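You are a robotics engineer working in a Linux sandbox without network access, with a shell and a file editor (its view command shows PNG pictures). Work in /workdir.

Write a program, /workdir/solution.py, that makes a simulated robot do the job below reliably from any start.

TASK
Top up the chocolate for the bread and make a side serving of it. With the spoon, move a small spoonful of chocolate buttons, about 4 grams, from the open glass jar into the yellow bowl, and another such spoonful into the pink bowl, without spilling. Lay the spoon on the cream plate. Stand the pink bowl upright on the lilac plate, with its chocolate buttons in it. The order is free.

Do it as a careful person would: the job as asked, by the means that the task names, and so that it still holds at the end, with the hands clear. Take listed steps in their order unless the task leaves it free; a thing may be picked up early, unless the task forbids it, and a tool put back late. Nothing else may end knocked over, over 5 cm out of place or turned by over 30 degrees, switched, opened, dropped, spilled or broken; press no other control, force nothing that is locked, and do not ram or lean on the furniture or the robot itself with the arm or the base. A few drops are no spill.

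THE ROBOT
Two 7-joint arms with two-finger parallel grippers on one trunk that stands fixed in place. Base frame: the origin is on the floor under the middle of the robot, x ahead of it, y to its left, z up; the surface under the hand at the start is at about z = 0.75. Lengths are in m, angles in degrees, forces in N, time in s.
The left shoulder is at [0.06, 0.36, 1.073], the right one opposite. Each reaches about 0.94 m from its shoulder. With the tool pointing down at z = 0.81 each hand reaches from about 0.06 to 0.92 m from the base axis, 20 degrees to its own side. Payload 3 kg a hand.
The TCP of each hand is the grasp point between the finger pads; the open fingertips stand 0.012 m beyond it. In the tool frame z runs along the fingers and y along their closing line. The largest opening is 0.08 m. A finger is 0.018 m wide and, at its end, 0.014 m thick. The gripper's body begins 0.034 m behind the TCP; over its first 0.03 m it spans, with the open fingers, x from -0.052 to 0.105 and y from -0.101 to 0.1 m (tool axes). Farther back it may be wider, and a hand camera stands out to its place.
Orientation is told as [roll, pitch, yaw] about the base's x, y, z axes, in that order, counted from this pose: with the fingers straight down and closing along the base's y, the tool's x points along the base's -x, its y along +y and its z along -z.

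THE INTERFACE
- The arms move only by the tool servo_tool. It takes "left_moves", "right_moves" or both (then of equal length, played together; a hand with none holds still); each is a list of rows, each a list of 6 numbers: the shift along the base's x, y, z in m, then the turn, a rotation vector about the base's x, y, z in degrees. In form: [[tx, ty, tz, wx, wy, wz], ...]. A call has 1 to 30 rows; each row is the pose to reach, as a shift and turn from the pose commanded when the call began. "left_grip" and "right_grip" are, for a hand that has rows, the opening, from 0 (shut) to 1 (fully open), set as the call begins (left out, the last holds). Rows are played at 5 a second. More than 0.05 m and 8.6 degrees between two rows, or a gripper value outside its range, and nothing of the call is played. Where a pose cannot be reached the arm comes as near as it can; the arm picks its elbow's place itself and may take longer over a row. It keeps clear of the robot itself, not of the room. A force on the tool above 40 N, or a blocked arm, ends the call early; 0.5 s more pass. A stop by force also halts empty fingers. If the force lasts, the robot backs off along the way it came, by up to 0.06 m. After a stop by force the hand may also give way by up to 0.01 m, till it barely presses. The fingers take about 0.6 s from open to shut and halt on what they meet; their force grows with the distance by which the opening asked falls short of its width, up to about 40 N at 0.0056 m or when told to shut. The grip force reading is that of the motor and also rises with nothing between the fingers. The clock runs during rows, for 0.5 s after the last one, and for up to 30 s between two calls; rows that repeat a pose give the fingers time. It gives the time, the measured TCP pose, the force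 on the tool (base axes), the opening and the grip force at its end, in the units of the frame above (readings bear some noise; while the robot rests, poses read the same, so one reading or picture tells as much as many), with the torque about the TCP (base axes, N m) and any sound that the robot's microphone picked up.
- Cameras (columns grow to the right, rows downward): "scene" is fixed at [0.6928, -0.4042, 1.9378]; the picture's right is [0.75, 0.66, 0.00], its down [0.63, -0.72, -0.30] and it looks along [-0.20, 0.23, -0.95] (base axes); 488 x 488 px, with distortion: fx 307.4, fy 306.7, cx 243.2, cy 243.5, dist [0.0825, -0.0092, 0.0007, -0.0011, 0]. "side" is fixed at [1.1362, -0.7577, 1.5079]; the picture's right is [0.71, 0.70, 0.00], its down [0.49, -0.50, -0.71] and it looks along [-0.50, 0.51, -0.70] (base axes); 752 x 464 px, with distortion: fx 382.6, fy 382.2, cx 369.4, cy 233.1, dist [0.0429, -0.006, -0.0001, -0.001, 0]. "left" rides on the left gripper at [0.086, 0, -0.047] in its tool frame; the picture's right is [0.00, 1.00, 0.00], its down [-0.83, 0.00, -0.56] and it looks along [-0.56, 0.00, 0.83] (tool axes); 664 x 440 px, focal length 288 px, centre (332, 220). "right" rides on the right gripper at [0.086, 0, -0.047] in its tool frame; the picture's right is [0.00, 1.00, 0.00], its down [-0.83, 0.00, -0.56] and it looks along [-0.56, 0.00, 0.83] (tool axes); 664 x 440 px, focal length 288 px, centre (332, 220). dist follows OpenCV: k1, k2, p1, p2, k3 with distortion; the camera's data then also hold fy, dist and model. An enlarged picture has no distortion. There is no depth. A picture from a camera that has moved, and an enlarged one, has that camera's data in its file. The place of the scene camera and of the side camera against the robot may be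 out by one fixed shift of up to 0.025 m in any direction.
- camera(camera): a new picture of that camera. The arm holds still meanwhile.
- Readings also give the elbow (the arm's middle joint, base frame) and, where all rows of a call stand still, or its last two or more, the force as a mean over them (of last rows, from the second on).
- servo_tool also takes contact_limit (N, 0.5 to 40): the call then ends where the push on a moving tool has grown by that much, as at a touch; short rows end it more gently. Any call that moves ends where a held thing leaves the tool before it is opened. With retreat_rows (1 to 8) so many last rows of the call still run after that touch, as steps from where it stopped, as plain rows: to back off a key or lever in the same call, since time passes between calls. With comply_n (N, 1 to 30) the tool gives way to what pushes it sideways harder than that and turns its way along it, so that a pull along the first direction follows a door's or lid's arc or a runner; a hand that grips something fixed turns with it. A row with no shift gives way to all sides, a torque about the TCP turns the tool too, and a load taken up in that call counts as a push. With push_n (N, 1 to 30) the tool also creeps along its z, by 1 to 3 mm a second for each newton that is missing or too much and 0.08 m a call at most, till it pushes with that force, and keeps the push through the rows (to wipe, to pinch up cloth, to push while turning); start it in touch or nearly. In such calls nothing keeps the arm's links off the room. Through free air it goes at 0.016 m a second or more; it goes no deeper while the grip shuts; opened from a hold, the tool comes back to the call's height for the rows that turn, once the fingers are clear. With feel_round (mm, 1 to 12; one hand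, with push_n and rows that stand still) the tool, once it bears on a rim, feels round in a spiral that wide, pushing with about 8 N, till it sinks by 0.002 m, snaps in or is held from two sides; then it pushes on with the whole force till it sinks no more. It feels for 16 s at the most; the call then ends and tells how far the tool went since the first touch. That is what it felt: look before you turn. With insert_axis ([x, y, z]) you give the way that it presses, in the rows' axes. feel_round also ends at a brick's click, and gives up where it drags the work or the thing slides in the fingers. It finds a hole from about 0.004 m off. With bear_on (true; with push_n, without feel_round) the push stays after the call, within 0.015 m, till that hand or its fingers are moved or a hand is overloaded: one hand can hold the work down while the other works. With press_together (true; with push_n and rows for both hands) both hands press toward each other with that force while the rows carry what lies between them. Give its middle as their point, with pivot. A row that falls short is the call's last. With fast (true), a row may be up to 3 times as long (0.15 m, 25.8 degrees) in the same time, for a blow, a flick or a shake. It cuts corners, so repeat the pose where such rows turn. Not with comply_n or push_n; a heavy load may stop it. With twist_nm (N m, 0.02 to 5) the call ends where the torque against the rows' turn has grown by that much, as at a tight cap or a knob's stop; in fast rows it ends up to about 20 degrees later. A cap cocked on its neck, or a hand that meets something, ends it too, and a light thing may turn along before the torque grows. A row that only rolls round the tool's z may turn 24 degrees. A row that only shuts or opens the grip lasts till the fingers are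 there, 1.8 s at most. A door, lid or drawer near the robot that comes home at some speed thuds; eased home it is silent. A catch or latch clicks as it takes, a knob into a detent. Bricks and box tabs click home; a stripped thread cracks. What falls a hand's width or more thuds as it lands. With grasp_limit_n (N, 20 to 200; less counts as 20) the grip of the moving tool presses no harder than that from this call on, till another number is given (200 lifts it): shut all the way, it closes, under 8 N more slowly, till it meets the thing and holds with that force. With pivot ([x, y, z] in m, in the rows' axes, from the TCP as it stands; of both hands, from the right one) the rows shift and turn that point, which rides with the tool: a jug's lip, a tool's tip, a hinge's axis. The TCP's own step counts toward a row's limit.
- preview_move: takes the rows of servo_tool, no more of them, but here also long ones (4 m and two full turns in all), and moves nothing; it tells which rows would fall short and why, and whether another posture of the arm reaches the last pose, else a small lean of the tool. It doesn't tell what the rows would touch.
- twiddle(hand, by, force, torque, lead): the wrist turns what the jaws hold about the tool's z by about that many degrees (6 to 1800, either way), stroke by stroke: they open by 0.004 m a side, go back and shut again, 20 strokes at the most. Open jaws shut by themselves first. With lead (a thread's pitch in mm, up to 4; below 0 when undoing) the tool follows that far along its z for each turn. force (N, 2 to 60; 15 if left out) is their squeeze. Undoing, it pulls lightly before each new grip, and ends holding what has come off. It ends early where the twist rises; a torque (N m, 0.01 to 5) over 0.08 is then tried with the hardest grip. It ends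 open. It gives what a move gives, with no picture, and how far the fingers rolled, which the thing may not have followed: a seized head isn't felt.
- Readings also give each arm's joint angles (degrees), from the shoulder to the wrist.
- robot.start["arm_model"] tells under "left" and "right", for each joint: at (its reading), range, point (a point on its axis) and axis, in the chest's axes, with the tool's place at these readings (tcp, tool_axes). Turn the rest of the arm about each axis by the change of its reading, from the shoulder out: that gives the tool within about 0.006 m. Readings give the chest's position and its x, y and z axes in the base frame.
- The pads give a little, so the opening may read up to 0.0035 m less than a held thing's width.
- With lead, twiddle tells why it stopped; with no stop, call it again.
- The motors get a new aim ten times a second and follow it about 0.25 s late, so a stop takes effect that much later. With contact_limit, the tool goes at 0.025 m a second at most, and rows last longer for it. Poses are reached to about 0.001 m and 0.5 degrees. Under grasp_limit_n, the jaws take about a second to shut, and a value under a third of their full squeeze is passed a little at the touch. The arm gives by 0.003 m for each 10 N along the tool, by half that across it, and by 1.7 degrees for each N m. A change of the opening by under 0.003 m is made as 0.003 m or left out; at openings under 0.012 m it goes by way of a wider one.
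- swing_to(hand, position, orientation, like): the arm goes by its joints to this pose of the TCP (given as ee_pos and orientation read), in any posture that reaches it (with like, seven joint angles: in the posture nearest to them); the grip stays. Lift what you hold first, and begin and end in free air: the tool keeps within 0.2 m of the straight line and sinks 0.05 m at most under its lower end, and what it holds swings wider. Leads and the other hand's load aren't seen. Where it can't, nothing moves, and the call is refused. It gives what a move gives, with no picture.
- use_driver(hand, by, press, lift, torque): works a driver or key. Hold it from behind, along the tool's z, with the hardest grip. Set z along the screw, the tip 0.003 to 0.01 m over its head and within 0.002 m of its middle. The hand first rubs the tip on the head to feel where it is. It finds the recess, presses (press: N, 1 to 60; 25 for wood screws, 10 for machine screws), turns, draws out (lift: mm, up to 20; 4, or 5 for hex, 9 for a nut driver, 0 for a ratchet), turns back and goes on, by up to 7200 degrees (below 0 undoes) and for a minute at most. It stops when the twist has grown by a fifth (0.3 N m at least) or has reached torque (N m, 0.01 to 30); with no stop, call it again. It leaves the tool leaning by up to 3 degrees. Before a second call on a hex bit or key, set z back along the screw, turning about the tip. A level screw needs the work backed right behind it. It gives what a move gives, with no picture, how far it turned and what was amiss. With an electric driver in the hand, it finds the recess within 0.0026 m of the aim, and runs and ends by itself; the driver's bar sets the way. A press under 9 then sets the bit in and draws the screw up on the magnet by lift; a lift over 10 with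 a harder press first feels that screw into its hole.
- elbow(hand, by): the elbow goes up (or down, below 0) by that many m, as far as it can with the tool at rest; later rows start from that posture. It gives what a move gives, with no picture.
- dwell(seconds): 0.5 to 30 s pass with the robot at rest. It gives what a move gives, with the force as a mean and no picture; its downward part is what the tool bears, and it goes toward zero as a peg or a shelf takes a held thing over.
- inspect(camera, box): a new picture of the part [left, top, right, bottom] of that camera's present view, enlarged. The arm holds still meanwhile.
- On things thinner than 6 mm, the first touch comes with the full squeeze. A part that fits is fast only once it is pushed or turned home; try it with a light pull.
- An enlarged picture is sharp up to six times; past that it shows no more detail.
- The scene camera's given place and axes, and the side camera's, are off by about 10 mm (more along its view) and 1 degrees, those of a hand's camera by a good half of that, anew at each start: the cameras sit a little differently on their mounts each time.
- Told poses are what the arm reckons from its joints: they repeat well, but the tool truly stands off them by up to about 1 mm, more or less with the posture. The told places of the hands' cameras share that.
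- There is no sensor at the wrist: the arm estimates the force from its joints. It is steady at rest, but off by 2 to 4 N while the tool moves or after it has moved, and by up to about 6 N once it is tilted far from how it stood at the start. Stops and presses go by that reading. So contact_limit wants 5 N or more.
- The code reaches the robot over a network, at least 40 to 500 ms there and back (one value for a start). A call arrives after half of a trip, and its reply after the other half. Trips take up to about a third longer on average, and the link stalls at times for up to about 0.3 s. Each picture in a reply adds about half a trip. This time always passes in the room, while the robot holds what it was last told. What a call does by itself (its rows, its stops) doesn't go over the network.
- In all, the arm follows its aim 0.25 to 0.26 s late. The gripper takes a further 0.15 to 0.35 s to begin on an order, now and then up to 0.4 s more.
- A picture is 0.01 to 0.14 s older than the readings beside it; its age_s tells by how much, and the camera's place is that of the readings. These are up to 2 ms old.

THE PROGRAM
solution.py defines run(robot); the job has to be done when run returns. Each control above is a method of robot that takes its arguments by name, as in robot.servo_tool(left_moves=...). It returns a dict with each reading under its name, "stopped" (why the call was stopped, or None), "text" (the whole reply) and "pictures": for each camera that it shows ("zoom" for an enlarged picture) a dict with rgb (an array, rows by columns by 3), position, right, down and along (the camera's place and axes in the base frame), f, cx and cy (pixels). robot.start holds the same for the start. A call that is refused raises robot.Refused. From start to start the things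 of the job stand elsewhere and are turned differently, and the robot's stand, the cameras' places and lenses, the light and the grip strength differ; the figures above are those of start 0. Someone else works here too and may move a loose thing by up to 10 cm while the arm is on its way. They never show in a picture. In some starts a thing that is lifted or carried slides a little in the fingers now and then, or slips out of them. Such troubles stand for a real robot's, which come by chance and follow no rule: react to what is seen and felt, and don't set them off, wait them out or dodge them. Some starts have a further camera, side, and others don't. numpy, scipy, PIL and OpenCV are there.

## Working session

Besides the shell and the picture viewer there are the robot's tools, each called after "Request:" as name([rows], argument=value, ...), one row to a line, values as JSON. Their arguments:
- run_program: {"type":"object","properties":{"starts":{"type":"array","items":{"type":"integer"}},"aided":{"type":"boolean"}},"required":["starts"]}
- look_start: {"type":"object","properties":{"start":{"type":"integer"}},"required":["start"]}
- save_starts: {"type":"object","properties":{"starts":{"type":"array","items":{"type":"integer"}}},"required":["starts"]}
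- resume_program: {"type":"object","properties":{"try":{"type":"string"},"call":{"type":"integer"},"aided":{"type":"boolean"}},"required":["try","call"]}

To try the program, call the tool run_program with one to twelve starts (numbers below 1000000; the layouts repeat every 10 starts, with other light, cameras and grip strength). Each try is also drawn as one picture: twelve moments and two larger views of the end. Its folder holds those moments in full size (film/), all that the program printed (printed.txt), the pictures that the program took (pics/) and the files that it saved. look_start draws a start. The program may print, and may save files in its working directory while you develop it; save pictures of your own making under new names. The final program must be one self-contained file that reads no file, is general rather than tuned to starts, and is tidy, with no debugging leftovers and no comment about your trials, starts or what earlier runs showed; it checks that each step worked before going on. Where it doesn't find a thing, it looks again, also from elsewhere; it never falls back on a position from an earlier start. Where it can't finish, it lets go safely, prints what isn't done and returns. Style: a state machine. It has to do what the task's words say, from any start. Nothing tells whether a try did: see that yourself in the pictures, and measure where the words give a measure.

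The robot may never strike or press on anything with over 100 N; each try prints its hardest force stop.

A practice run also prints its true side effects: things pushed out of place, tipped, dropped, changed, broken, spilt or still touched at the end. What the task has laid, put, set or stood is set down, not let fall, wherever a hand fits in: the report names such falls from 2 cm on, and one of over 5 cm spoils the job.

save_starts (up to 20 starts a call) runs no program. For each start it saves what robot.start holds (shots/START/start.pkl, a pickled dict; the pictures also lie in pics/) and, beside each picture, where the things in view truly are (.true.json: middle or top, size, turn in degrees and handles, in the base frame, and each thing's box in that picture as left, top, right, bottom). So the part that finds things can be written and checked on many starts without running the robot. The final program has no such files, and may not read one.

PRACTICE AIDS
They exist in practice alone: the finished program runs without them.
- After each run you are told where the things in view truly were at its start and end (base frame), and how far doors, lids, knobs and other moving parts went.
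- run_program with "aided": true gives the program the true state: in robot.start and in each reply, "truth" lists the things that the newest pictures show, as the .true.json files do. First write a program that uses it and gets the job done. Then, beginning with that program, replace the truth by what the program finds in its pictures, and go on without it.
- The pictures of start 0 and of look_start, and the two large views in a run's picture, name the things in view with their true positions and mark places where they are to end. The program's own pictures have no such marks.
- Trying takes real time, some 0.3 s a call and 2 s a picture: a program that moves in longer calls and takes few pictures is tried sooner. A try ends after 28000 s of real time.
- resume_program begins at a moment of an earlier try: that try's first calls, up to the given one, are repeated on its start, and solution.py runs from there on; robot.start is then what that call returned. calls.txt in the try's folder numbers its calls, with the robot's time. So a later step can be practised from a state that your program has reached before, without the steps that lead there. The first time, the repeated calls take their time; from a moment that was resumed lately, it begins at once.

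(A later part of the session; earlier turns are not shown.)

View /workdir/v/a.png

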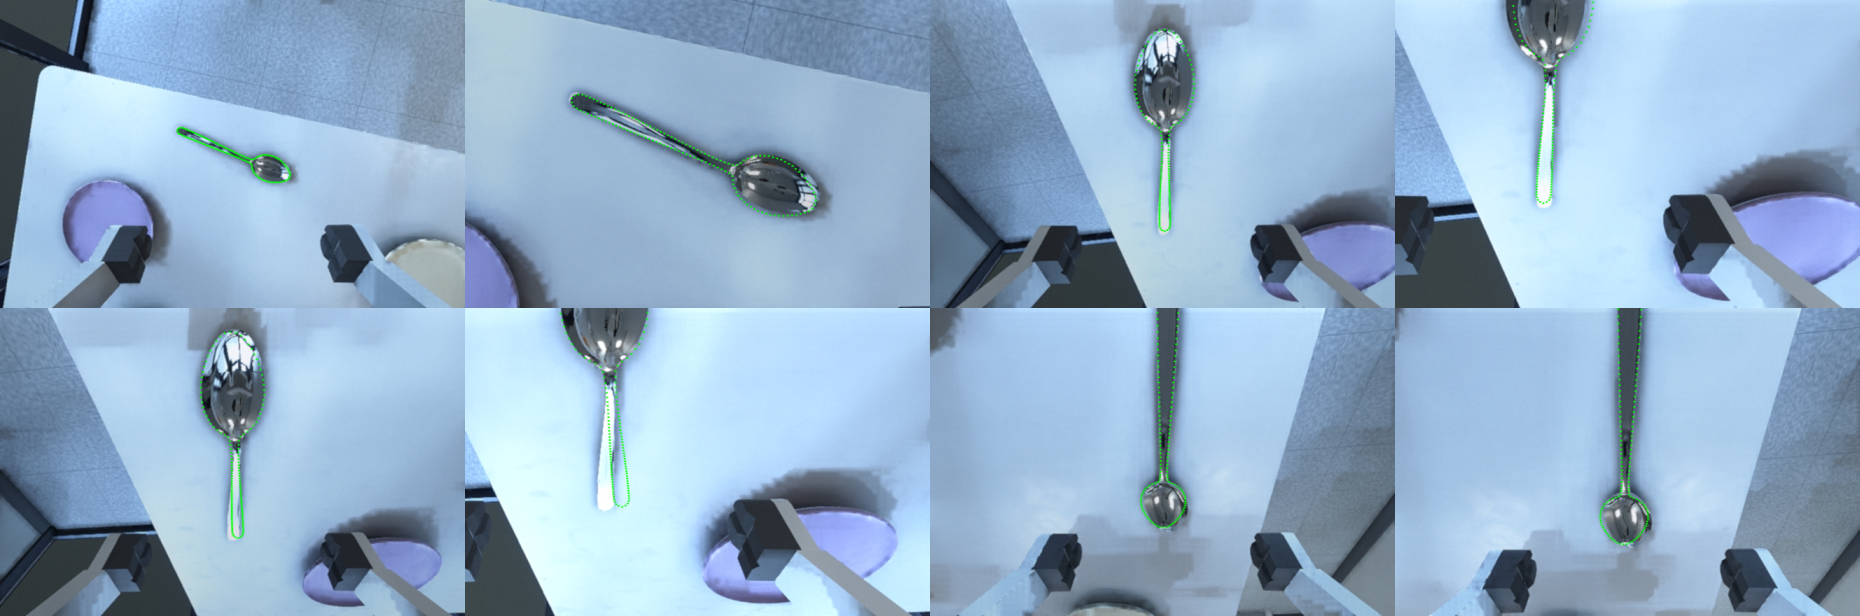

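```bash
cd /workdir && ls && wc -l src/*.py && cat src/a_head.py src/k_spoonwork.py
```

```text
__pycache__
build.sh
cal0.py
cnt.py
dev.py
ed.py
ex.sh
exp
fake.py
last.sh
lg.sh
lib0.py
mk_spoonset.py
mont.py
mount0L.npy
mounts.pkl
pic.py
pics
runs
shots
show.py
solution.py
spoonset.pkl
src
src_v1
src_v2
start0
sub.py
t1.py
t10.py
t11.py
t12.py
t13.py
t14.py
t2.py
t3.py
t4.py
t5.py
t6.py
t7.py
t8.py
t9.py
v
   94 src/a_head.py
   78 src/b_kin.py
   89 src/c_view.py
  143 src/e_round.py
  130 src/f_spoon.py
  315 src/g_arm.py
   55 src/h_count.py
  143 src/i_find.py
  346 src/k_spoonwork.py
  163 src/m_bowl.py
  228 src/p_job.py
    4 src/z_run.py
 1788 total
from collections import namedtuple

import cv2
import numpy as np
from scipy import ndimage
from scipy.optimize import least_squares
from scipy.spatial import Delaunay
from scipy.spatial.distance import cdist
from scipy.spatial.transform import Rotation

UP = np.array([0.0, 0.0, 1.0])
NOMINAL_TABLE = 0.75
TOOL_DOWN = np.diag([-1.0, 1.0, -1.0])
CAMERA_AT = np.array([0.086, 0.0, -0.047])
CAMERA_AXES = np.array([[0.0, -0.829, -0.559], [1.0, 0.0, 0.0], [0.0, -0.559, 0.829]])


class Trouble(Exception):
    """A step did not go as planned."""


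class ShortOfGoal(Trouble):
    """An arm did not get all the way."""


def turn(axis, degrees):
    """The matrix of a turn about an axis, given as 'x', 'y', 'z' or as a unit vector."""
    axis = np.eye(3)["xyz".index(axis)] if isinstance(axis, str) else axis
    return cv2.Rodrigues(np.asarray(axis, float) * np.radians(degrees))[0]


def turn_between(first, second):
    """The rotation vector, in degrees and base axes, that takes one set of axes to another."""
    return Rotation.from_matrix(second @ first.T).as_rotvec(degrees=True)


def flat(heading):
    return np.array([np.cos(np.radians(heading)), np.sin(np.radians(heading)), 0.0])


def bearing(vector):
    return float(np.degrees(np.arctan2(vector[1], vector[0])))


def wrap(degrees):
    return (degrees + 180.0) % 360.0 - 180.0


def pose(position, axes=None):
    frame = np.eye(4)
    frame[:3, 3] = position
    if axes is not None:
        frame[:3, :3] = axes
    return frame


def place(frame, points):
    return np.asarray(points, float) @ frame[:3, :3].T + frame[:3, 3]


def shifted(frame, by):
    return pose(frame[:3, 3] + by, frame[:3, :3])


def between(first, second, step=0.03, angle=6.0):
    """Evenly spaced poses that lead from the first pose (left out) to the second."""
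    shift = second[:3, 3] - first[:3, 3]
    spin = np.radians(turn_between(first[:3, :3], second[:3, :3]))
    count = max(1, int(np.ceil(max(np.linalg.norm(shift) / step, np.degrees(np.linalg.norm(spin)) / angle))))
    return [pose(first[:3, 3] + shift * k / count, cv2.Rodrigues(spin * k / count)[0] @ first[:3, :3])
            for k in range(1, count + 1)]


def through(poses, step=0.03, angle=6.0):
    """The way from the first pose (left out) through all the others."""
    return [goal for first, second in zip(poses, poses[1:]) for goal in between(first, second, step, angle)]


def apart(first, second):
    """How far two poses are from each other, in m and in degrees."""
    return np.linalg.norm(first[:3, 3] - second[:3, 3]), np.linalg.norm(turn_between(first[:3, :3], second[:3, :3]))


def span(first, second):
    """The level distance between two points."""
    return float(np.linalg.norm(np.asarray(first)[:2] - np.asarray(second)[:2]))


def camera_pose(target, distance, heading, dip, roll=0.0):
    """The tool pose whose camera looks at the target along a heading, dip degrees below level."""
    along = turn("z", heading) @ turn("y", dip)[:, 0]
    right = turn(along, roll) @ flat(heading + 90)
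    axes = Rotation.from_matrix(np.c_[right, np.cross(along, right), along] @ CAMERA_AXES.T).as_matrix()
    return pose(np.asarray(target) - along * distance - axes @ CAMERA_AT, axes)


FINGER_END = 0.012
CARRY_HEIGHT = 0.235
SHOW_HEADING = -85.0
SHOW_PLACES = [(0.53, 0.07), (0.58, 0.14), (0.50, -0.02)]
# A grasp: where along the spoon it is, and how the hand is turned. Edge grasps come from above; the flat one
# comes from behind and takes the handle by its faces, so that the spoon can neither sag nor roll.
Grasp = namedtuple("Grasp", "along flip")
FLAT_GRASP = Grasp(-0.077, None)
GIVING_GRASPS = [Grasp(0.014, 180), Grasp(0.014, 0)]
EDGE_GRASPS = GIVING_GRASPS + [Grasp(along, flip) for along in (-0.012, 0.061, -0.04) for flip in (0, 180)]


def grasp_pose(grasp):
    """The tool's pose in the spoon's frame."""
    if grasp == FLAT_GRASP:
        return pose([grasp.along, 0.0, 0.001], turn("y", 88.5) @ turn("z", -90))
    height = max(FINGER_END + 0.0008, spoon_section(grasp.along)[1] + 0.005)
    return pose([grasp.along, 0.0, height], turn("z", grasp.flip) @ TOOL_DOWN)


def drawn_back(tool, distance):
    return shifted(tool, -distance * tool[:3, 2])


def spoon_at(tip, heading, pitch):
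    """The spoon's pose with its tip at a point, pointing along a heading and pitch degrees down."""
    axes = turn("z", heading) @ turn("y", pitch)
    return pose(tip - axes @ SPOON_TIP, axes)


def least_pitch(forward, height, margin):
    """The least pitch at which the spoon, its tip that far past the jar's axis and that high, clears the rim."""
    rim = np.array([JAR_WALL / 2 - KINDS["jar"].radius, KINDS["jar"].height])
    along = np.linspace(SPOON_SHAPE[0, 0], SPOON_HOLLOW[0], 80)
    under = np.c_[along, 0 * along, spoon_section(along)[2]] - SPOON_TIP
    for pitch in np.arange(0.0, 90.0, 0.5):
        points = (under @ turn("y", pitch).T)[:, ::2] + [forward, height]
        if np.linalg.norm(np.maximum(points - rim, 0), axis=1).min() > margin:
            return pitch
    return 90.0


# A stroke is a list of steps: how far the tip is past a vessel's axis, how high it is, and the spoon's pitch.
BEFORE_VESSEL = (-0.05, CARRY_HEIGHT, 0.0)
OVER_JAR = (-0.01, 0.135, 76.0)
TO_JAR = [(0.025, 0.20, 0.0), (0.02, 0.135, 12.0)]
INTO_JAR = [(0.015, 0.115, 18.0), (0.01, 0.09, 35.0), (0.005, 0.07, 52.0), (-0.005, 0.055, 76.0), OVER_JAR]
OUT_OF_JAR = [(0.035, 0.17, 0.0), (0.03, 0.25, -15.0), (0.03, 0.25, -15.0), (0.03, CARRY_HEIGHT, 0.0)]
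TO_BOWL = [(0.025, 0.20, 0.0), (0.02, 0.11, 15.0)]
INTO_BOWL = [(0.015, 0.06, 26.0), (0.008, 0.035, 33.0)]


def digging_stroke(depth, reach):
    """Down behind the heap, forward to the far wall, and up along that."""
    stroke = [(-0.005, height, 74.0) for height in np.linspace(0.045, depth, 7)]
    stroke += [(forward, height, least_pitch(forward, height, 0.004) + 4)
               for forward, height in zip(np.linspace(-0.003, reach, 12), np.linspace(depth, depth + 0.002, 12))]
    return stroke + [(reach, height, max(12.0, least_pitch(reach, height, 0.012)))
                     for height in np.linspace(depth + 0.005, 0.125, 18)]


def tipping_stroke(pitch):
    """Tip the spoon out low in a bowl, jog it, and bring it up again."""
    jog = [(0.0, 0.028, pitch), (0.0, 0.028, pitch), (0.0, 0.04, pitch)]
    return [(0.0, 0.028, 45.0)] + jog * 2 + [(0.0, 0.05, 72.0), (0.005, 0.09, 45.0), (0.025, CARRY_HEIGHT, 0.0)]


class Spoon:
    """Handles the spoon; hold is its pose in the frame of the tool that has it."""

    def __init__(self, rig, finder):
        self.rig, self.room, self.finder = rig, rig.room, finder
        self.arm, self.grasp, self.hold = None, None, None
        self.tipped_into = None

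    @property
    def pose(self):
        return self.arm.pose @ self.hold

    @property
    def flat(self):
        return self.arm is not None and self.grasp == FLAT_GRASP

    @property
    def gripped(self):
        if self.flat:
            return self.arm.gap < 0.004
        width = 2 * spoon_section(self.grasp.along)[0]
        return max(0.002, width - 0.01) < self.arm.gap < width + 0.006

    @property
    def seated(self):
        """Whether the spoon sits well enough in the flat grasp to work with."""
        slip = grasp_pose(self.grasp) @ self.hold
        along, aside, _ = place(slip, [self.grasp.along, 0.0, 0.001]) - [self.grasp.along, 0.0, 0.0]
        return abs(along) < 0.011 and abs(aside) < 0.007 and abs(bearing(slip[:3, 0])) < 15

    def tool(self, spoon):
        return spoon @ np.linalg.inv(self.hold)

    def note_hold(self, arm, grasp, hold):
        """Note which hand has the spoon, if any, and how."""
        if self.arm not in (None, arm):
            self.arm.load, self.arm.laden = np.zeros((0, 3)), False
        self.arm, self.grasp, self.hold = arm, grasp, hold
        if arm:
            arm.load = place(hold, SPOON_POINTS - 0.004 * UP)

    def check_grip(self):
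        if not self.gripped:
            raise Trouble("the spoon is not in the fingers")

    def let_go(self):
        """Open the fingers, note about where the spoon is left, and lift the hand clear."""
        arm, spoon = self.arm, self.pose
        arm.grip(arm.gap + 0.02)
        self.room.spoon = self.room.resting(spoon[:3, 3], bearing(spoon[:3, 0]))
        self.note_hold(None, None, None)
        arm.send(between(arm.pose, arm.raised(arm.pose, 0.09), 0.015))
        arm.grip(0.08)

    def low_posture(self, arm, goal, room=JOINT_ROOM):
        """The posture at a pose near the table that can be reached from straight above, or None."""
        joints = arm.posture(goal, 0.001, whole=False)
        if joints is None or arm.ease(joints, between(goal, shifted(goal, 0.17 * UP)), 0.0) < room:
            return None
        return joints

    def can_take(self, arm, grasp, spoon, room=JOINT_ROOM):
        return self.low_posture(arm, spoon @ grasp_pose(grasp), room) is not None

    def pick(self, arm, grasp):
        """Take the spoon from where it lies; tells whether it was still there."""
        goal = self.room.spoon @ grasp_pose(grasp)
        arm.hover(goal, self.low_posture(arm, goal), shifted(goal, 0.07 * UP))
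        if not self.finder.measure_spoon(arm):
            return False
        spoon = self.room.spoon
        moved, turned = apart(goal, spoon @ grasp_pose(grasp))
        if moved > 0.01 or turned > 6:
            return False
        goal = spoon @ grasp_pose(grasp)
        arm.move(shifted(goal, 0.03 * UP), opening=2 * spoon_section(grasp.along)[0] + 0.026)
        arm.move(goal, 0.006, contact_limit=8)
        arm.grip(0.0)
        arm.grip(0.0)
        hold = np.linalg.inv(arm.pose) @ spoon
        hold[1, 3], self.room.spoon = 0.0, None
        self.note_hold(arm, grasp, hold)
        self.check_grip()
        arm.move(shifted(arm.pose, 0.03 * UP), 0.006)
        arm.move(arm.raised(arm.pose, 0.15), 0.02)
        self.check_grip()
        return True

    def laying_pose(self, spoon):
        return shifted(spoon @ grasp_pose(self.grasp), 0.002 * UP)

    def lay(self, spoon, plate=None):
        """Bring the spoon down to a resting pose and let go; tells whether its plate, if any, was still there."""
        arm, goal = self.arm, self.laying_pose(spoon)
        arm.hover(goal, self.low_posture(arm, goal), shifted(goal, 0.09 * UP))
        self.check_grip()
        for height, step in ((0.045, 0.015), (0.006, 0.005), (0.0, 0.0008)):
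            touched = arm.send(between(arm.pose, shifted(goal, height * UP), step), contact_limit=7)
            self.check_grip()
            if not arm.at(shifted(goal, height * UP), 0.008 if touched else 0.004, 3.0):
                raise Trouble("the spoon met something on its way down")
            if plate and height and self.finder.doubts(arm.look(), plate):
                arm.move(arm.raised(arm.pose, 0.15), 0.015)
                return False
        self.let_go()
        return True

    def place_on(self, plate, arm, grasp):
        """A resting pose on a plate to which an arm can bring the spoon by a grasp, or None."""
        centre, options = self.room.things[plate], []
        for heading in range(0, 360, 15):
            spoon = self.room.resting(centre - 0.024 * flat(heading), heading)
            joints = self.low_posture(arm, spoon @ grasp_pose(grasp))
            free = self.room.clearance(place(spoon, SPOON_POINTS) + 0.01 * UP, but=(plate, "spoon"))
            if joints is not None and free > 0.015:
                options.append((min(arm.chain.room(joints), 15) + 500 * min(arm.clearance(joints, False), 0.03), heading, spoon))
        return max(options)[2] if options else None

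    def free_place(self, takers):
        """A pose on bare table to lay the spoon in, where one of the takers (arm and grasp) gets it well; or None."""
        places = [self.room.lying(middle, heading) for heading in range(0, 360, 30)
                  for middle in level_grid(WORK_LOW, WORK_HIGH, 0.03, 0.0).reshape(-1, 3)]
        spots = np.array([place(spoon, SPOON_POINTS) for spoon in places])
        places = [spoon for spoon, sure in zip(places, self.room.on_table(spots)) if sure]
        places.sort(key=lambda spoon: max(span(spoon[:3, 3], arm.chain.shoulder) for arm in (self.arm, takers[0][0])) * 0.5
                    + span(spoon[:3, 3], self.pose[:3, 3]))
        for margin, room in ((0.035, 10.0), (0.02, 5.0)):
            for spoon in places:
                goal = self.laying_pose(spoon)
                if (self.room.clearance(place(spoon, SPOON_POINTS) * [1, 1, 0] + UP * (self.room.table + margin + 0.001)) > margin
                        and self.room.clearance(place(goal, HAND_POINTS)) > margin - 0.015
                        and self.low_posture(self.arm, goal) is not None
                        and any(self.can_take(arm, grasp, spoon, room) for arm, grasp in takers)):
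                    return spoon
        return None

    def ease(self, way):
        """The least room in the joints on straight ways from where the holding arm is through some poses."""
        return self.arm.ease(self.arm.joints, through([self.arm.pose] + way, 0.04, 12.0), 0.003)

    def meeting(self, grasp):
        """The spoon's pose and the giving arm's posture, for the other hand to take it by a grasp."""
        giver, taker, options = self.arm, self.arm.other, []
        for x, y in SHOW_PLACES:
            for heading in SHOW_HEADING + np.array([0, -20, 20]):
                spoon = spoon_at([x, y, self.room.table + 0.14] + 0.08 * flat(heading), heading, 35.0)
                giving, taking = giver.posture(self.tool(spoon)), taker.posture(spoon @ grasp_pose(grasp))
                if giving is not None and taking is not None:
                    ease = self.ease([self.tool(spoon)]) if self.flat else giver.chain.room(giving)
                    options.append((min(ease, taker.chain.room(taking), 25.0), -len(options), spoon, giving))
        if not options or max(options)[0] < JOINT_ROOM:
            raise Trouble("the hands can't meet")
        return max(options)[2:]

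    def hand_over(self, grasp):
        """Pass the spoon to the other hand, which takes it by the grasp."""
        giver, taker = self.arm, self.arm.other
        spoon, posture = self.meeting(grasp)
        if self.flat:
            giver.move(self.tool(spoon))
        else:
            giver.travel(giver.route(self.tool(spoon), posture))
        self.check_grip()
        goal = self.pose @ grasp_pose(grasp)
        if not taker.go((drawn_back(goal, distance) for distance in (0.12, 0.16, 0.2)), beside=[giver.joints]):
            taker.park()
            raise Trouble(f"the {taker.side} hand can't get to the spoon")
        taker.send(between(taker.pose, drawn_back(goal, 0.04), 0.02), 0.034)
        stopped = taker.send(between(taker.pose, goal, 0.005) + [goal], contact_limit=7)
        self.check_grip()
        if stopped or not taker.at(goal, 0.003, 2.0):
            taker.send(between(taker.pose, drawn_back(goal, 0.12), 0.02))
            raise Trouble(f"the {taker.side} hand didn't get round the spoon")
        taker.grip(0.0)
        taker.grip(0.0)
        giver.grip(0.03)
        self.note_hold(taker, grasp, np.linalg.inv(grasp_pose(grasp)))
        giver.send(between(giver.pose, drawn_back(giver.pose, 0.12), 0.015))
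        giver.grip(0.08)
        self.check_grip()

    def poses(self, stroke, centre, heading):
        """The tool's poses for a stroke at a vessel."""
        return [self.tool(spoon_at(centre + flat(heading) * forward + UP * height, heading, pitch))
                for forward, height, pitch in stroke]

    def level(self):
        """The tool's poses that bring the spoon straight up out of whatever it is in, and level it."""
        tip, heading = place(self.pose, SPOON_TIP), bearing(self.pose[:3, 1]) - 90
        out = shifted(self.arm.pose, UP * max(0.0, self.room.table + 0.14 - tip[2]))
        return [out, self.tool(spoon_at(np.r_[tip[:2], self.room.table + CARRY_HEIGHT], heading, 0.0))]

    def withdraw(self):
        way = self.level() if self.flat else [self.arm.raised(self.arm.pose, 0.15)]
        self.arm.send(through([self.arm.pose] + way, 0.015, 4.0))

    def approach(self, name, stroke, exactly):
        """Go to where a stroke at a vessel begins, see to that one's place, and give a heading for the stroke."""
        for _ in range(6):
            centre = self.room.things[name]
            headings, eases = sorted(range(-180, 0, 10), key=lambda heading: abs(heading - SHOW_HEADING)), []
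            for heading in headings:
                eases.append(min(self.ease(self.poses(stroke, centre, heading)), 20.0))
                if eases[-1] == 20.0:
                    break
            if max(eases) < JOINT_ROOM:
                raise Trouble(f"the spoon can't get into the {name}")
            heading = headings[np.argmax(eases)]
            self.arm.move(self.poses(stroke, centre, heading)[0], 0.02, 5.0)
            if not exactly and not self.finder.doubts(self.arm.look(), name):
                return heading
            found = self.finder.measure(self.arm, name)
            if span(centre, self.room.things[name]) < 0.015:
                if found:
                    return heading
                self.finder.search([name], centre)
        raise Trouble(f"the {name} can't be measured")

    def work(self, name, start, *stages):
        """Make a stroke at a vessel; between its stages the camera checks that the vessel is still there."""
        stroke = [step for stage in stages for step in stage]
        heading = self.approach(name, [start] + stroke[::2] + stroke[-1:], exactly=start == OVER_JAR)
        for stage in stages:
            if stage is not stages[0] and self.finder.doubts(self.arm.look(), name):
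                raise Trouble(f"the {name} has been moved")
            self.arm.laden, self.tipped_into = True, name if stage is stages[-1] else None
            self.arm.play(through([self.arm.pose] + self.poses(stage, self.room.things[name], heading), 0.02, 4.5))
            self.check_grip()

    def scoop(self, depth, reach):
        """Tip what is on the spoon back into the jar and take a new spoonful."""
        if self.arm.laden:
            self.work("jar", BEFORE_VESSEL, TO_JAR, INTO_JAR)
        self.work("jar", OVER_JAR, [(-0.005, 0.06, 74.0)], digging_stroke(depth, reach) + OUT_OF_JAR)

    def pour(self, name, pitch):
        """Tip what is on the spoon into a vessel."""
        if name == "jar":
            self.work(name, BEFORE_VESSEL, TO_JAR, INTO_JAR + [(0.02, CARRY_HEIGHT, 0.0)])
        else:
            self.work(name, BEFORE_VESSEL, TO_BOWL, INTO_BOWL, tipping_stroke(pitch))

    def show(self):
        """Hold the spoon level between the arms."""
        goals = [self.tool(spoon_at([x, y, self.room.table + CARRY_HEIGHT] + 0.03 * flat(heading), heading, 0.0))
                 for x, y in SHOW_PLACES for heading in SHOW_HEADING + np.array([0, -25, 25])]
        goal = next((goal for goal in goals if self.ease([goal]) > 2 * JOINT_ROOM), None)
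        if goal is None:
            raise Trouble("the spoon can't be held up to the camera")
        self.arm.move(goal, 0.02, 5.0)

    def view(self, side, dip):
        """A close view of the spoon by the other hand, from side degrees off its tip; or None."""
        eye, heading = self.arm.other, bearing(self.pose[:3, 0]) + 180 + side
        sights = [(distance, heading + by, dip - lower) for lower, by in ((0, 0), (5, 0), (5, -0.25 * side), (10, 0))
                  for distance in (0.26, 0.32)]
        if not eye.aim(place(self.pose, SPOON_HOLLOW), sights, beside=[self.arm.joints]):
            return None
        return eye.look(place(self.pose, [0.045, 0.0, 0.01]), 0.05)

    def inspect(self):
        """Measure how the spoon sits in the fingers and count the buttons on it; None where it isn't made out."""
        for spread in (1.0, 2.5, 2.5):
            self.show()
            views = [view for view in (self.view(*sight) for sight in ((-65, 62), (0, 72), (65, 62))) if view]
            if len(views) < 2:
                raise Trouble("the spoon can't be looked at")
            spoon, score = fit_spoon(views, self.pose, spread * np.array([0.003, 0.002, 0.001, 2.0, 2.0, 3.0]),
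                                     np.array([FLAT_GRASP.along, 0.0, 0.001]), OUTLINE[:, 0] > -0.02)
            if score > 0.2:
                moved = np.linalg.norm(place(spoon, SPOON_TIP) - place(self.pose, SPOON_TIP))
                self.note_hold(self.arm, self.grasp, np.linalg.inv(self.arm.pose) @ spoon)
                if moved < 0.025:
                    count = len(find_buttons(views, spoon))
                    self.arm.laden = count > 0
                    return count
        return None
```

```bash
cd /workdir && cat src/p_job.py src/z_run.py src/i_find.py
```

```text
BUTTON_GRAMS = 0.7
SERVING = (5, 6)
MOST_SCOOPS = 30
MOST_STEPS = 160
MOST_TROUBLES = 14


class Job:
    """The state machine: each state does one step, checks it and gives the next state."""

    def __init__(self, robot):
        self.rig = Rig(robot)
        self.room, self.finder = self.rig.room, Finder(self.rig)
        self.spoon, self.bowl = Spoon(self.rig, self.finder), Bowl(self.rig, self.finder)
        self.surveyed = self.spoon_laid = self.bowl_stood = False
        self.served = {"yellow bowl": 0, "pink bowl": 0}
        self.on_spoon, self.tippings = 0, 0
        self.scoops, self.misses, self.depth = 0, 0, 0.0145
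        self.failed_grasps = []

    def run(self):
        state, troubles = self.choose, 0
        for _ in range(MOST_STEPS):
            try:
                state = state()
            except (Trouble, self.rig.robot.Refused) as trouble:
                print(f"{state.__name__}: {trouble}")
                state, troubles = self.recover, troubles + 1
            if state is None or troubles > MOST_TROUBLES:
                break
        self.finish()

    @property
    def short_bowl(self):
        """The bowl that is to get buttons next, or None."""
        short = [name for name, count in self.served.items() if count < SERVING[0]]
        return short[0] if short and self.scoops < MOST_SCOOPS else None

    def choose(self):
        if not self.surveyed:
            return self.survey
        if self.bowl.arm:
            return self.stand_bowl
        if self.spoon.flat:
            return self.inspect if self.short_bowl or self.spoon.arm.laden else self.hand_back
        if self.spoon.arm and self.short_bowl:
            return self.hand_over if (self.spoon.arm, self.spoon.grasp) in self.takers() else self.shift_spoon
        if self.spoon.arm:
            return self.lay_spoon
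        if not self.spoon_laid:
            return self.fetch_spoon
        return None if self.bowl_stood else self.fetch_bowl

    def survey(self):
        self.finder.search(list(KINDS) + ["spoon"])
        self.finder.calibrate(self.rig.left, "jar")
        self.finder.calibrate(self.rig.right, "pink bowl")
        for name in ("yellow bowl", "lilac plate", "cream plate"):
            self.finder.locate(name)
        self.surveyed = True
        return self.choose

    def takers(self):
        """The arms and grasps by which the spoon's next task can be done."""
        if self.short_bowl:
            return [(self.rig.right, grasp) for grasp in GIVING_GRASPS]
        return [(arm, grasp) for arm in (self.rig.right, self.rig.left) for grasp in GIVING_GRASPS
                if self.spoon.place_on("cream plate", arm, grasp) is not None]

    def fetch_spoon(self):
        spoon = self.finder.locate_spoon()
        options = self.takers() + [(arm, grasp) for grasp in EDGE_GRASPS for arm in (self.rig.left, self.rig.right)]
        for arm, grasp in options:
            failures = sum(old == (arm, grasp) and span(where, spoon[:3, 3]) < 0.01 for old, where in self.failed_grasps)
            if failures < 2 and self.spoon.can_take(arm, grasp, spoon):
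                self.failed_grasps.append(((arm, grasp), spoon[:3, 3]))
                if self.spoon.pick(arm, grasp):
                    self.failed_grasps.clear()
                return self.choose
        raise Trouble("the spoon lies where no hand can take it")

    def shift_spoon(self):
        """Lay the spoon on the table, to be taken anew."""
        spoon = self.spoon.free_place(self.takers())
        if spoon is None:
            raise Trouble("there is no free place for the spoon")
        self.spoon.lay(spoon)
        return self.choose

    def hand_over(self):
        self.spoon.hand_over(FLAT_GRASP)
        return self.choose

    def hand_back(self):
        grasps = [grasp for arm, grasp in self.takers() if arm is self.spoon.arm.other]
        self.spoon.hand_over((grasps + GIVING_GRASPS)[0])
        return self.choose

    def note_count(self, count):
        """Note how many buttons are on the spoon; those gone since it was tipped into a bowl are in that."""
        if self.spoon.tipped_into in self.served:
            self.served[self.spoon.tipped_into] += max(0, self.on_spoon - count)
        self.on_spoon, self.spoon.tipped_into = count, None

    def inspect(self):
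        count = self.spoon.inspect()
        if count is None:
            self.note_count(0)
            self.spoon.let_go()
            return self.choose
        self.note_count(count)
        if self.short_bowl and count and self.tippings < 3 and self.fits(count):
            return self.pour
        if self.short_bowl and self.spoon.seated:
            return self.scoop
        if count and self.tippings < 3:
            return self.empty_spoon
        return self.hand_back

    def fits(self, count):
        """Whether this spoonful will do; after many that didn't, a serving is made up in parts."""
        total = self.served[self.short_bowl] + count
        return total <= SERVING[1] and (total >= SERVING[0] or self.misses >= 10)

    def scoop(self):
        if self.misses and self.on_spoon:
            lack = np.mean(SERVING) - self.served[self.short_bowl] - self.on_spoon
            self.depth = np.clip(self.depth - 0.0006 * lack, 0.010, 0.024)
        self.misses, self.tippings = self.misses + 1, 0
        self.spoon.scoop(self.depth, 0.040)
        self.scoops += 1
        return self.inspect

    def pour(self):
        self.spoon.pour(self.short_bowl, 80.0 + 8.0 * self.tippings)
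        self.misses, self.tippings = 0, self.tippings + 1
        return self.inspect

    def empty_spoon(self):
        self.tippings += 1
        self.spoon.pour("jar", 77.0 + 8.0 * self.tippings)
        return self.inspect

    def spoon_on_plate(self):
        """Look whether the spoon lies on the cream plate."""
        plate, spoon = self.finder.locate("cream plate"), self.finder.locate_spoon()
        return span(plate, spoon[:3, 3]) < 0.04 and span(plate, place(spoon, SPOON_HOLLOW)) < 0.065

    def lay_spoon(self):
        self.finder.locate("cream plate")
        spoon = self.spoon.place_on("cream plate", self.spoon.arm, self.spoon.grasp)
        if spoon is None:
            return self.shift_spoon
        if self.spoon.lay(spoon, "cream plate"):
            self.spoon_laid = self.spoon_on_plate()
        return self.choose

    def fetch_bowl(self):
        if span(self.room.things["pink bowl"], self.room.things["lilac plate"]) > 0.11:
            self.finder.locate("lilac plate")
        self.finder.locate("pink bowl")
        self.bowl.pick(self.room.things["lilac plate"] + UP * PLATE_FLOOR)
        return self.choose

    def stand_bowl(self):
        foot = self.room.things["lilac plate"] + UP * PLATE_FLOOR
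        if self.bowl.way_to(foot) is None:
            return self.shift_bowl
        if self.bowl.stand(foot, "lilac plate"):
            return self.check
        self.bowl.look_for("lilac plate")
        return self.choose

    def shift_bowl(self):
        """Stand the bowl on the table, to be taken anew."""
        foot = self.bowl.free_place()
        if foot is None:
            raise Trouble("there is no free place for the pink bowl")
        self.bowl.stand(foot)
        return self.choose

    def check(self):
        self.bowl_stood = self.bowl.on_plate()
        self.spoon_laid = self.spoon_on_plate()
        return self.choose

    def recover(self):
        """Bring the hands into free air, and forget what they have lost."""
        for handler in (self.spoon, self.bowl):
            if handler.arm:
                handler.arm.grip(0.0)
                if not handler.gripped:
                    handler.let_go()
        if self.spoon.arm:
            self.spoon.withdraw()
        else:
            self.note_count(0)
        for arm in (self.rig.left, self.rig.right):
            if arm not in (self.spoon.arm, self.bowl.arm):
                arm.send(between(arm.pose, arm.raised(arm.pose, 0.13), 0.015))
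                arm.grip(0.08)
        return self.choose

    def put_down(self):
        """Leave what the hands still hold on the table."""
        if self.bowl.arm:
            foot = self.bowl.free_place()
            if foot is None:
                self.bowl.set_down(self.bowl.pose[2, 3] - self.room.table + 0.008)
            else:
                self.bowl.stand(foot)
        if self.spoon.arm:
            spoon = self.spoon.free_place([(self.spoon.arm, self.spoon.grasp)])
            if spoon is not None:
                self.spoon.lay(spoon)

    def finish(self):
        for step in (self.put_down, self.rig.left.park, self.rig.right.park):
            try:
                step()
            except (Trouble, self.rig.robot.Refused) as trouble:
                print(f"finish: {trouble}")
        for name, count in self.served.items():
            print(f"{'Done' if count >= SERVING[0] else 'Not done'}: the {name} got about {count * BUTTON_GRAMS:.1f} g")
        print(f"{'Done' if self.spoon_laid else 'Not done'}: laying the spoon on the cream plate")
        print(f"{'Done' if self.bowl_stood else 'Not done'}: standing the pink bowl on the lilac plate")


def run(robot):
    Job(robot).run()


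OVERVIEWS = [("left", 0.55, 0.24), ("right", 0.62, -0.28), ("right", 0.80, -0.35), ("left", 0.72, 0.35),
             ("left", 0.50, 0.00), ("right", 0.42, -0.25), ("left", 0.40, 0.40), ("right", 0.72, -0.02)]
SPOON_ON_TABLE = (0.005, 0.005, 0.0005, 1.0, 0.5, 3.0)


class Finder:
    """Finds and measures things with the hands' cameras, and notes them in the room."""

    def __init__(self, rig):
        self.rig, self.room = rig, rig.room
        self.ruled_out = {name: [] for name in KINDS}
        self.doubted = {name: [] for name in KINDS}

    def doubts(self, view, name):
        """Whether a view speaks against a thing's noted place; one that twice proved right all the same stands."""
        centre = self.room.things[name]
        if sum(span(centre, old) < 0.008 for old in self.doubted[name]) >= 2 or not has_moved(view, name, centre):
            return False
        self.doubted[name].append(centre)
        return True

    def go_and_see(self, target, distance, aside=0.0, dips=(85, 72, 60)):
        """Bring a free hand's camera over a point; gives the arm that got there, or None."""
        for arm in sorted((self.rig.left, self.rig.right), key=lambda arm: span(arm.chain.shoulder, target)):
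            azimuth = bearing(target - arm.chain.shoulder) + aside
            sights = [(distance, azimuth + by, dip) for dip in dips for by in (0, -40, 40)]
            if not arm.laden and arm.aim(target, sights):
                return arm
        return None

    def overviews(self, near=None):
        """Wide views of the table, one after another, beginning near a place."""
        stands = OVERVIEWS if near is None else sorted(OVERVIEWS, key=lambda stand: span(stand[1:], near))
        for side, x, y in stands:
            arm = getattr(self.rig, side)
            if not arm.laden and arm.aim(np.array([x, y, self.room.table]), [(0.52, 0, 80), (0.52, 0, 65), (0.45, 0, 55)]):
                yield arm.look()

    def search(self, names, near=None):
        """Look over the table till each of the things is seen, and note their rough places."""
        best = {name: (0.0, None) for name in names}
        for view in self.overviews(near):
            for name in names:
                if name == "spoon":
                    found, score = spot_spoon(view, self.room.table)
                else:
                    found, score = spot_round(view, name, self.room.table, avoid=self.ruled_out[name])
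                if found is not None:
                    pixel = view.project(found[:3, 3] if name == "spoon" else found)
                    score -= 0.25 * np.abs((pixel - view.middle) / view.middle).max() ** 2
                    best[name] = max(best[name], (score, found), key=lambda entry: entry[0])
            if min(score for score, _ in best.values()) > 0.7:
                break
        for name, (score, found) in best.items():
            if score < 0.35:
                raise Trouble(f"the {name} is not to be seen")
            if name == "spoon":
                self.room.spoon = found
            else:
                self.room.things[name] = found

    def measure(self, arm, name):
        """Measure a round thing's rim from where the camera is now, note its place, and tell whether that worked."""
        view, near = arm.look(), self.room.things[name]
        rough, score = spot_round(view, name, near[2], near - 0.06, near + 0.06, self.ruled_out[name])
        if score < 0.35:
            return False
        rims = [trace_rim(view, name, rough, 0.016)]
        if rims[0].support < 0.6 and span(near, rough) < 0.03:
            rims.append(trace_rim(view, name, near, 0.006))
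        rim = max(rims, key=lambda rim: rim.support)
        sure = rim.support > 0.3 and abs(rim.radius - KINDS[name].radius) < 0.003
        if sure or span(near, rough) > 0.03:
            self.room.things[name] = rim.centre if sure else rough
        return sure

    def locate(self, name):
        """Measure a round thing from above; where it isn't found, search for it and try again."""
        for attempt in range(6):
            near = self.room.things[name]
            arm = self.go_and_see(near + UP * KINDS[name].height, 0.24 + 0.06 * (attempt % 2), 50 * (attempt % 2))
            if arm and self.measure(arm, name):
                if span(near, self.room.things[name]) < 0.05:
                    return self.room.things[name]
            elif attempt % 2:
                self.ruled_out[name] = [near] if attempt == 3 else []
                self.search([name], near)
        raise Trouble(f"the {name} can't be measured")

    def calibrate(self, arm, name):
        """Work out how the camera sits on the hand, from views of one rim from several sides."""
        for _ in range(3):
            near, rims = self.room.things[name], []
            azimuth, used = bearing(near - arm.chain.shoulder), []
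            for distance, aside, dip in ((0.16, 0.0, 88), (0.16, 0.07, 88), (0.2, -0.1, 88), (0.16, -0.07, 88), (0.19, 0.05, 62)):
                turns = sorted(range(-180, 180, 20), key=lambda by: abs(by) / 10 - min([abs(wrap(by - old)) for old in used] + [100]))
                rim_middle = near + UP * KINDS[name].height
                if not arm.go(camera_pose(rim_middle + flat(azimuth + by + 90) * aside, distance, azimuth + by, dip) for by in turns):
                    continue
                used.append(bearing(arm.pose[:3, 1]) - 90 - azimuth)
                view = arm.look()
                rough, score = spot_round(view, name, near[2], near - 0.03, near + 0.03)
                rim = trace_rim(view, name, rough, 0.016, 0.004)
                if score > 0.35 and rim.support > 0.3:
                    rims.append(rim)
                    near = rim.centre if len(rims) == 1 else near
            if len(rims) >= 3:
                mount, centre, misfit = fit_mount(rims, name, near)
                if misfit < 0.0012:
                    arm.mount, self.room.things[name] = mount, np.r_[centre[:2], self.room.table]
                    return
            self.ruled_out[name] = [] if rims else [near]
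            self.search([name], near)
        raise Trouble(f"the {arm.side} camera can't be set up")

    def measure_spoon(self, arm):
        """Measure the lying spoon from where the camera is now, note its pose, and tell whether that worked."""
        room, near = self.room, self.room.spoon[:3, 3]
        rough, score = spot_spoon(arm.look(), room.table, near - 0.05, near + 0.05)
        guesses = [room.spoon] + [rough] * (score > 0.5)
        view, fits = arm.look(guesses[-1][:3, 3], 0.11), []
        for guess in guesses:
            for settle in (room.lying, room.resting):
                start = settle(guess[:3, 3], bearing(guess[:3, 0]))
                if settle == room.lying or start[2, 3] > room.table + 0.002:
                    spoon, score = fit_spoon([view], start, SPOON_ON_TABLE)
                    fits.append((score, settle(spoon[:3, 3], bearing(spoon[:3, 0]))))
        score, spoon = max(fits, key=lambda fit: fit[0])
        if score > 0.14:
            room.spoon = spoon
        return score > 0.14

    def locate_spoon(self):
        """Measure the lying spoon from above; where it isn't found, search for it and try again."""
        for attempt in range(5):
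            near = self.room.spoon[:3, 3]
            arm = self.go_and_see(near, 0.27 + 0.05 * (attempt % 2), 50 * (attempt % 2))
            if arm and self.measure_spoon(arm):
                return self.room.spoon
            self.search(["spoon"], near)
        raise Trouble("the spoon can't be measured")
```

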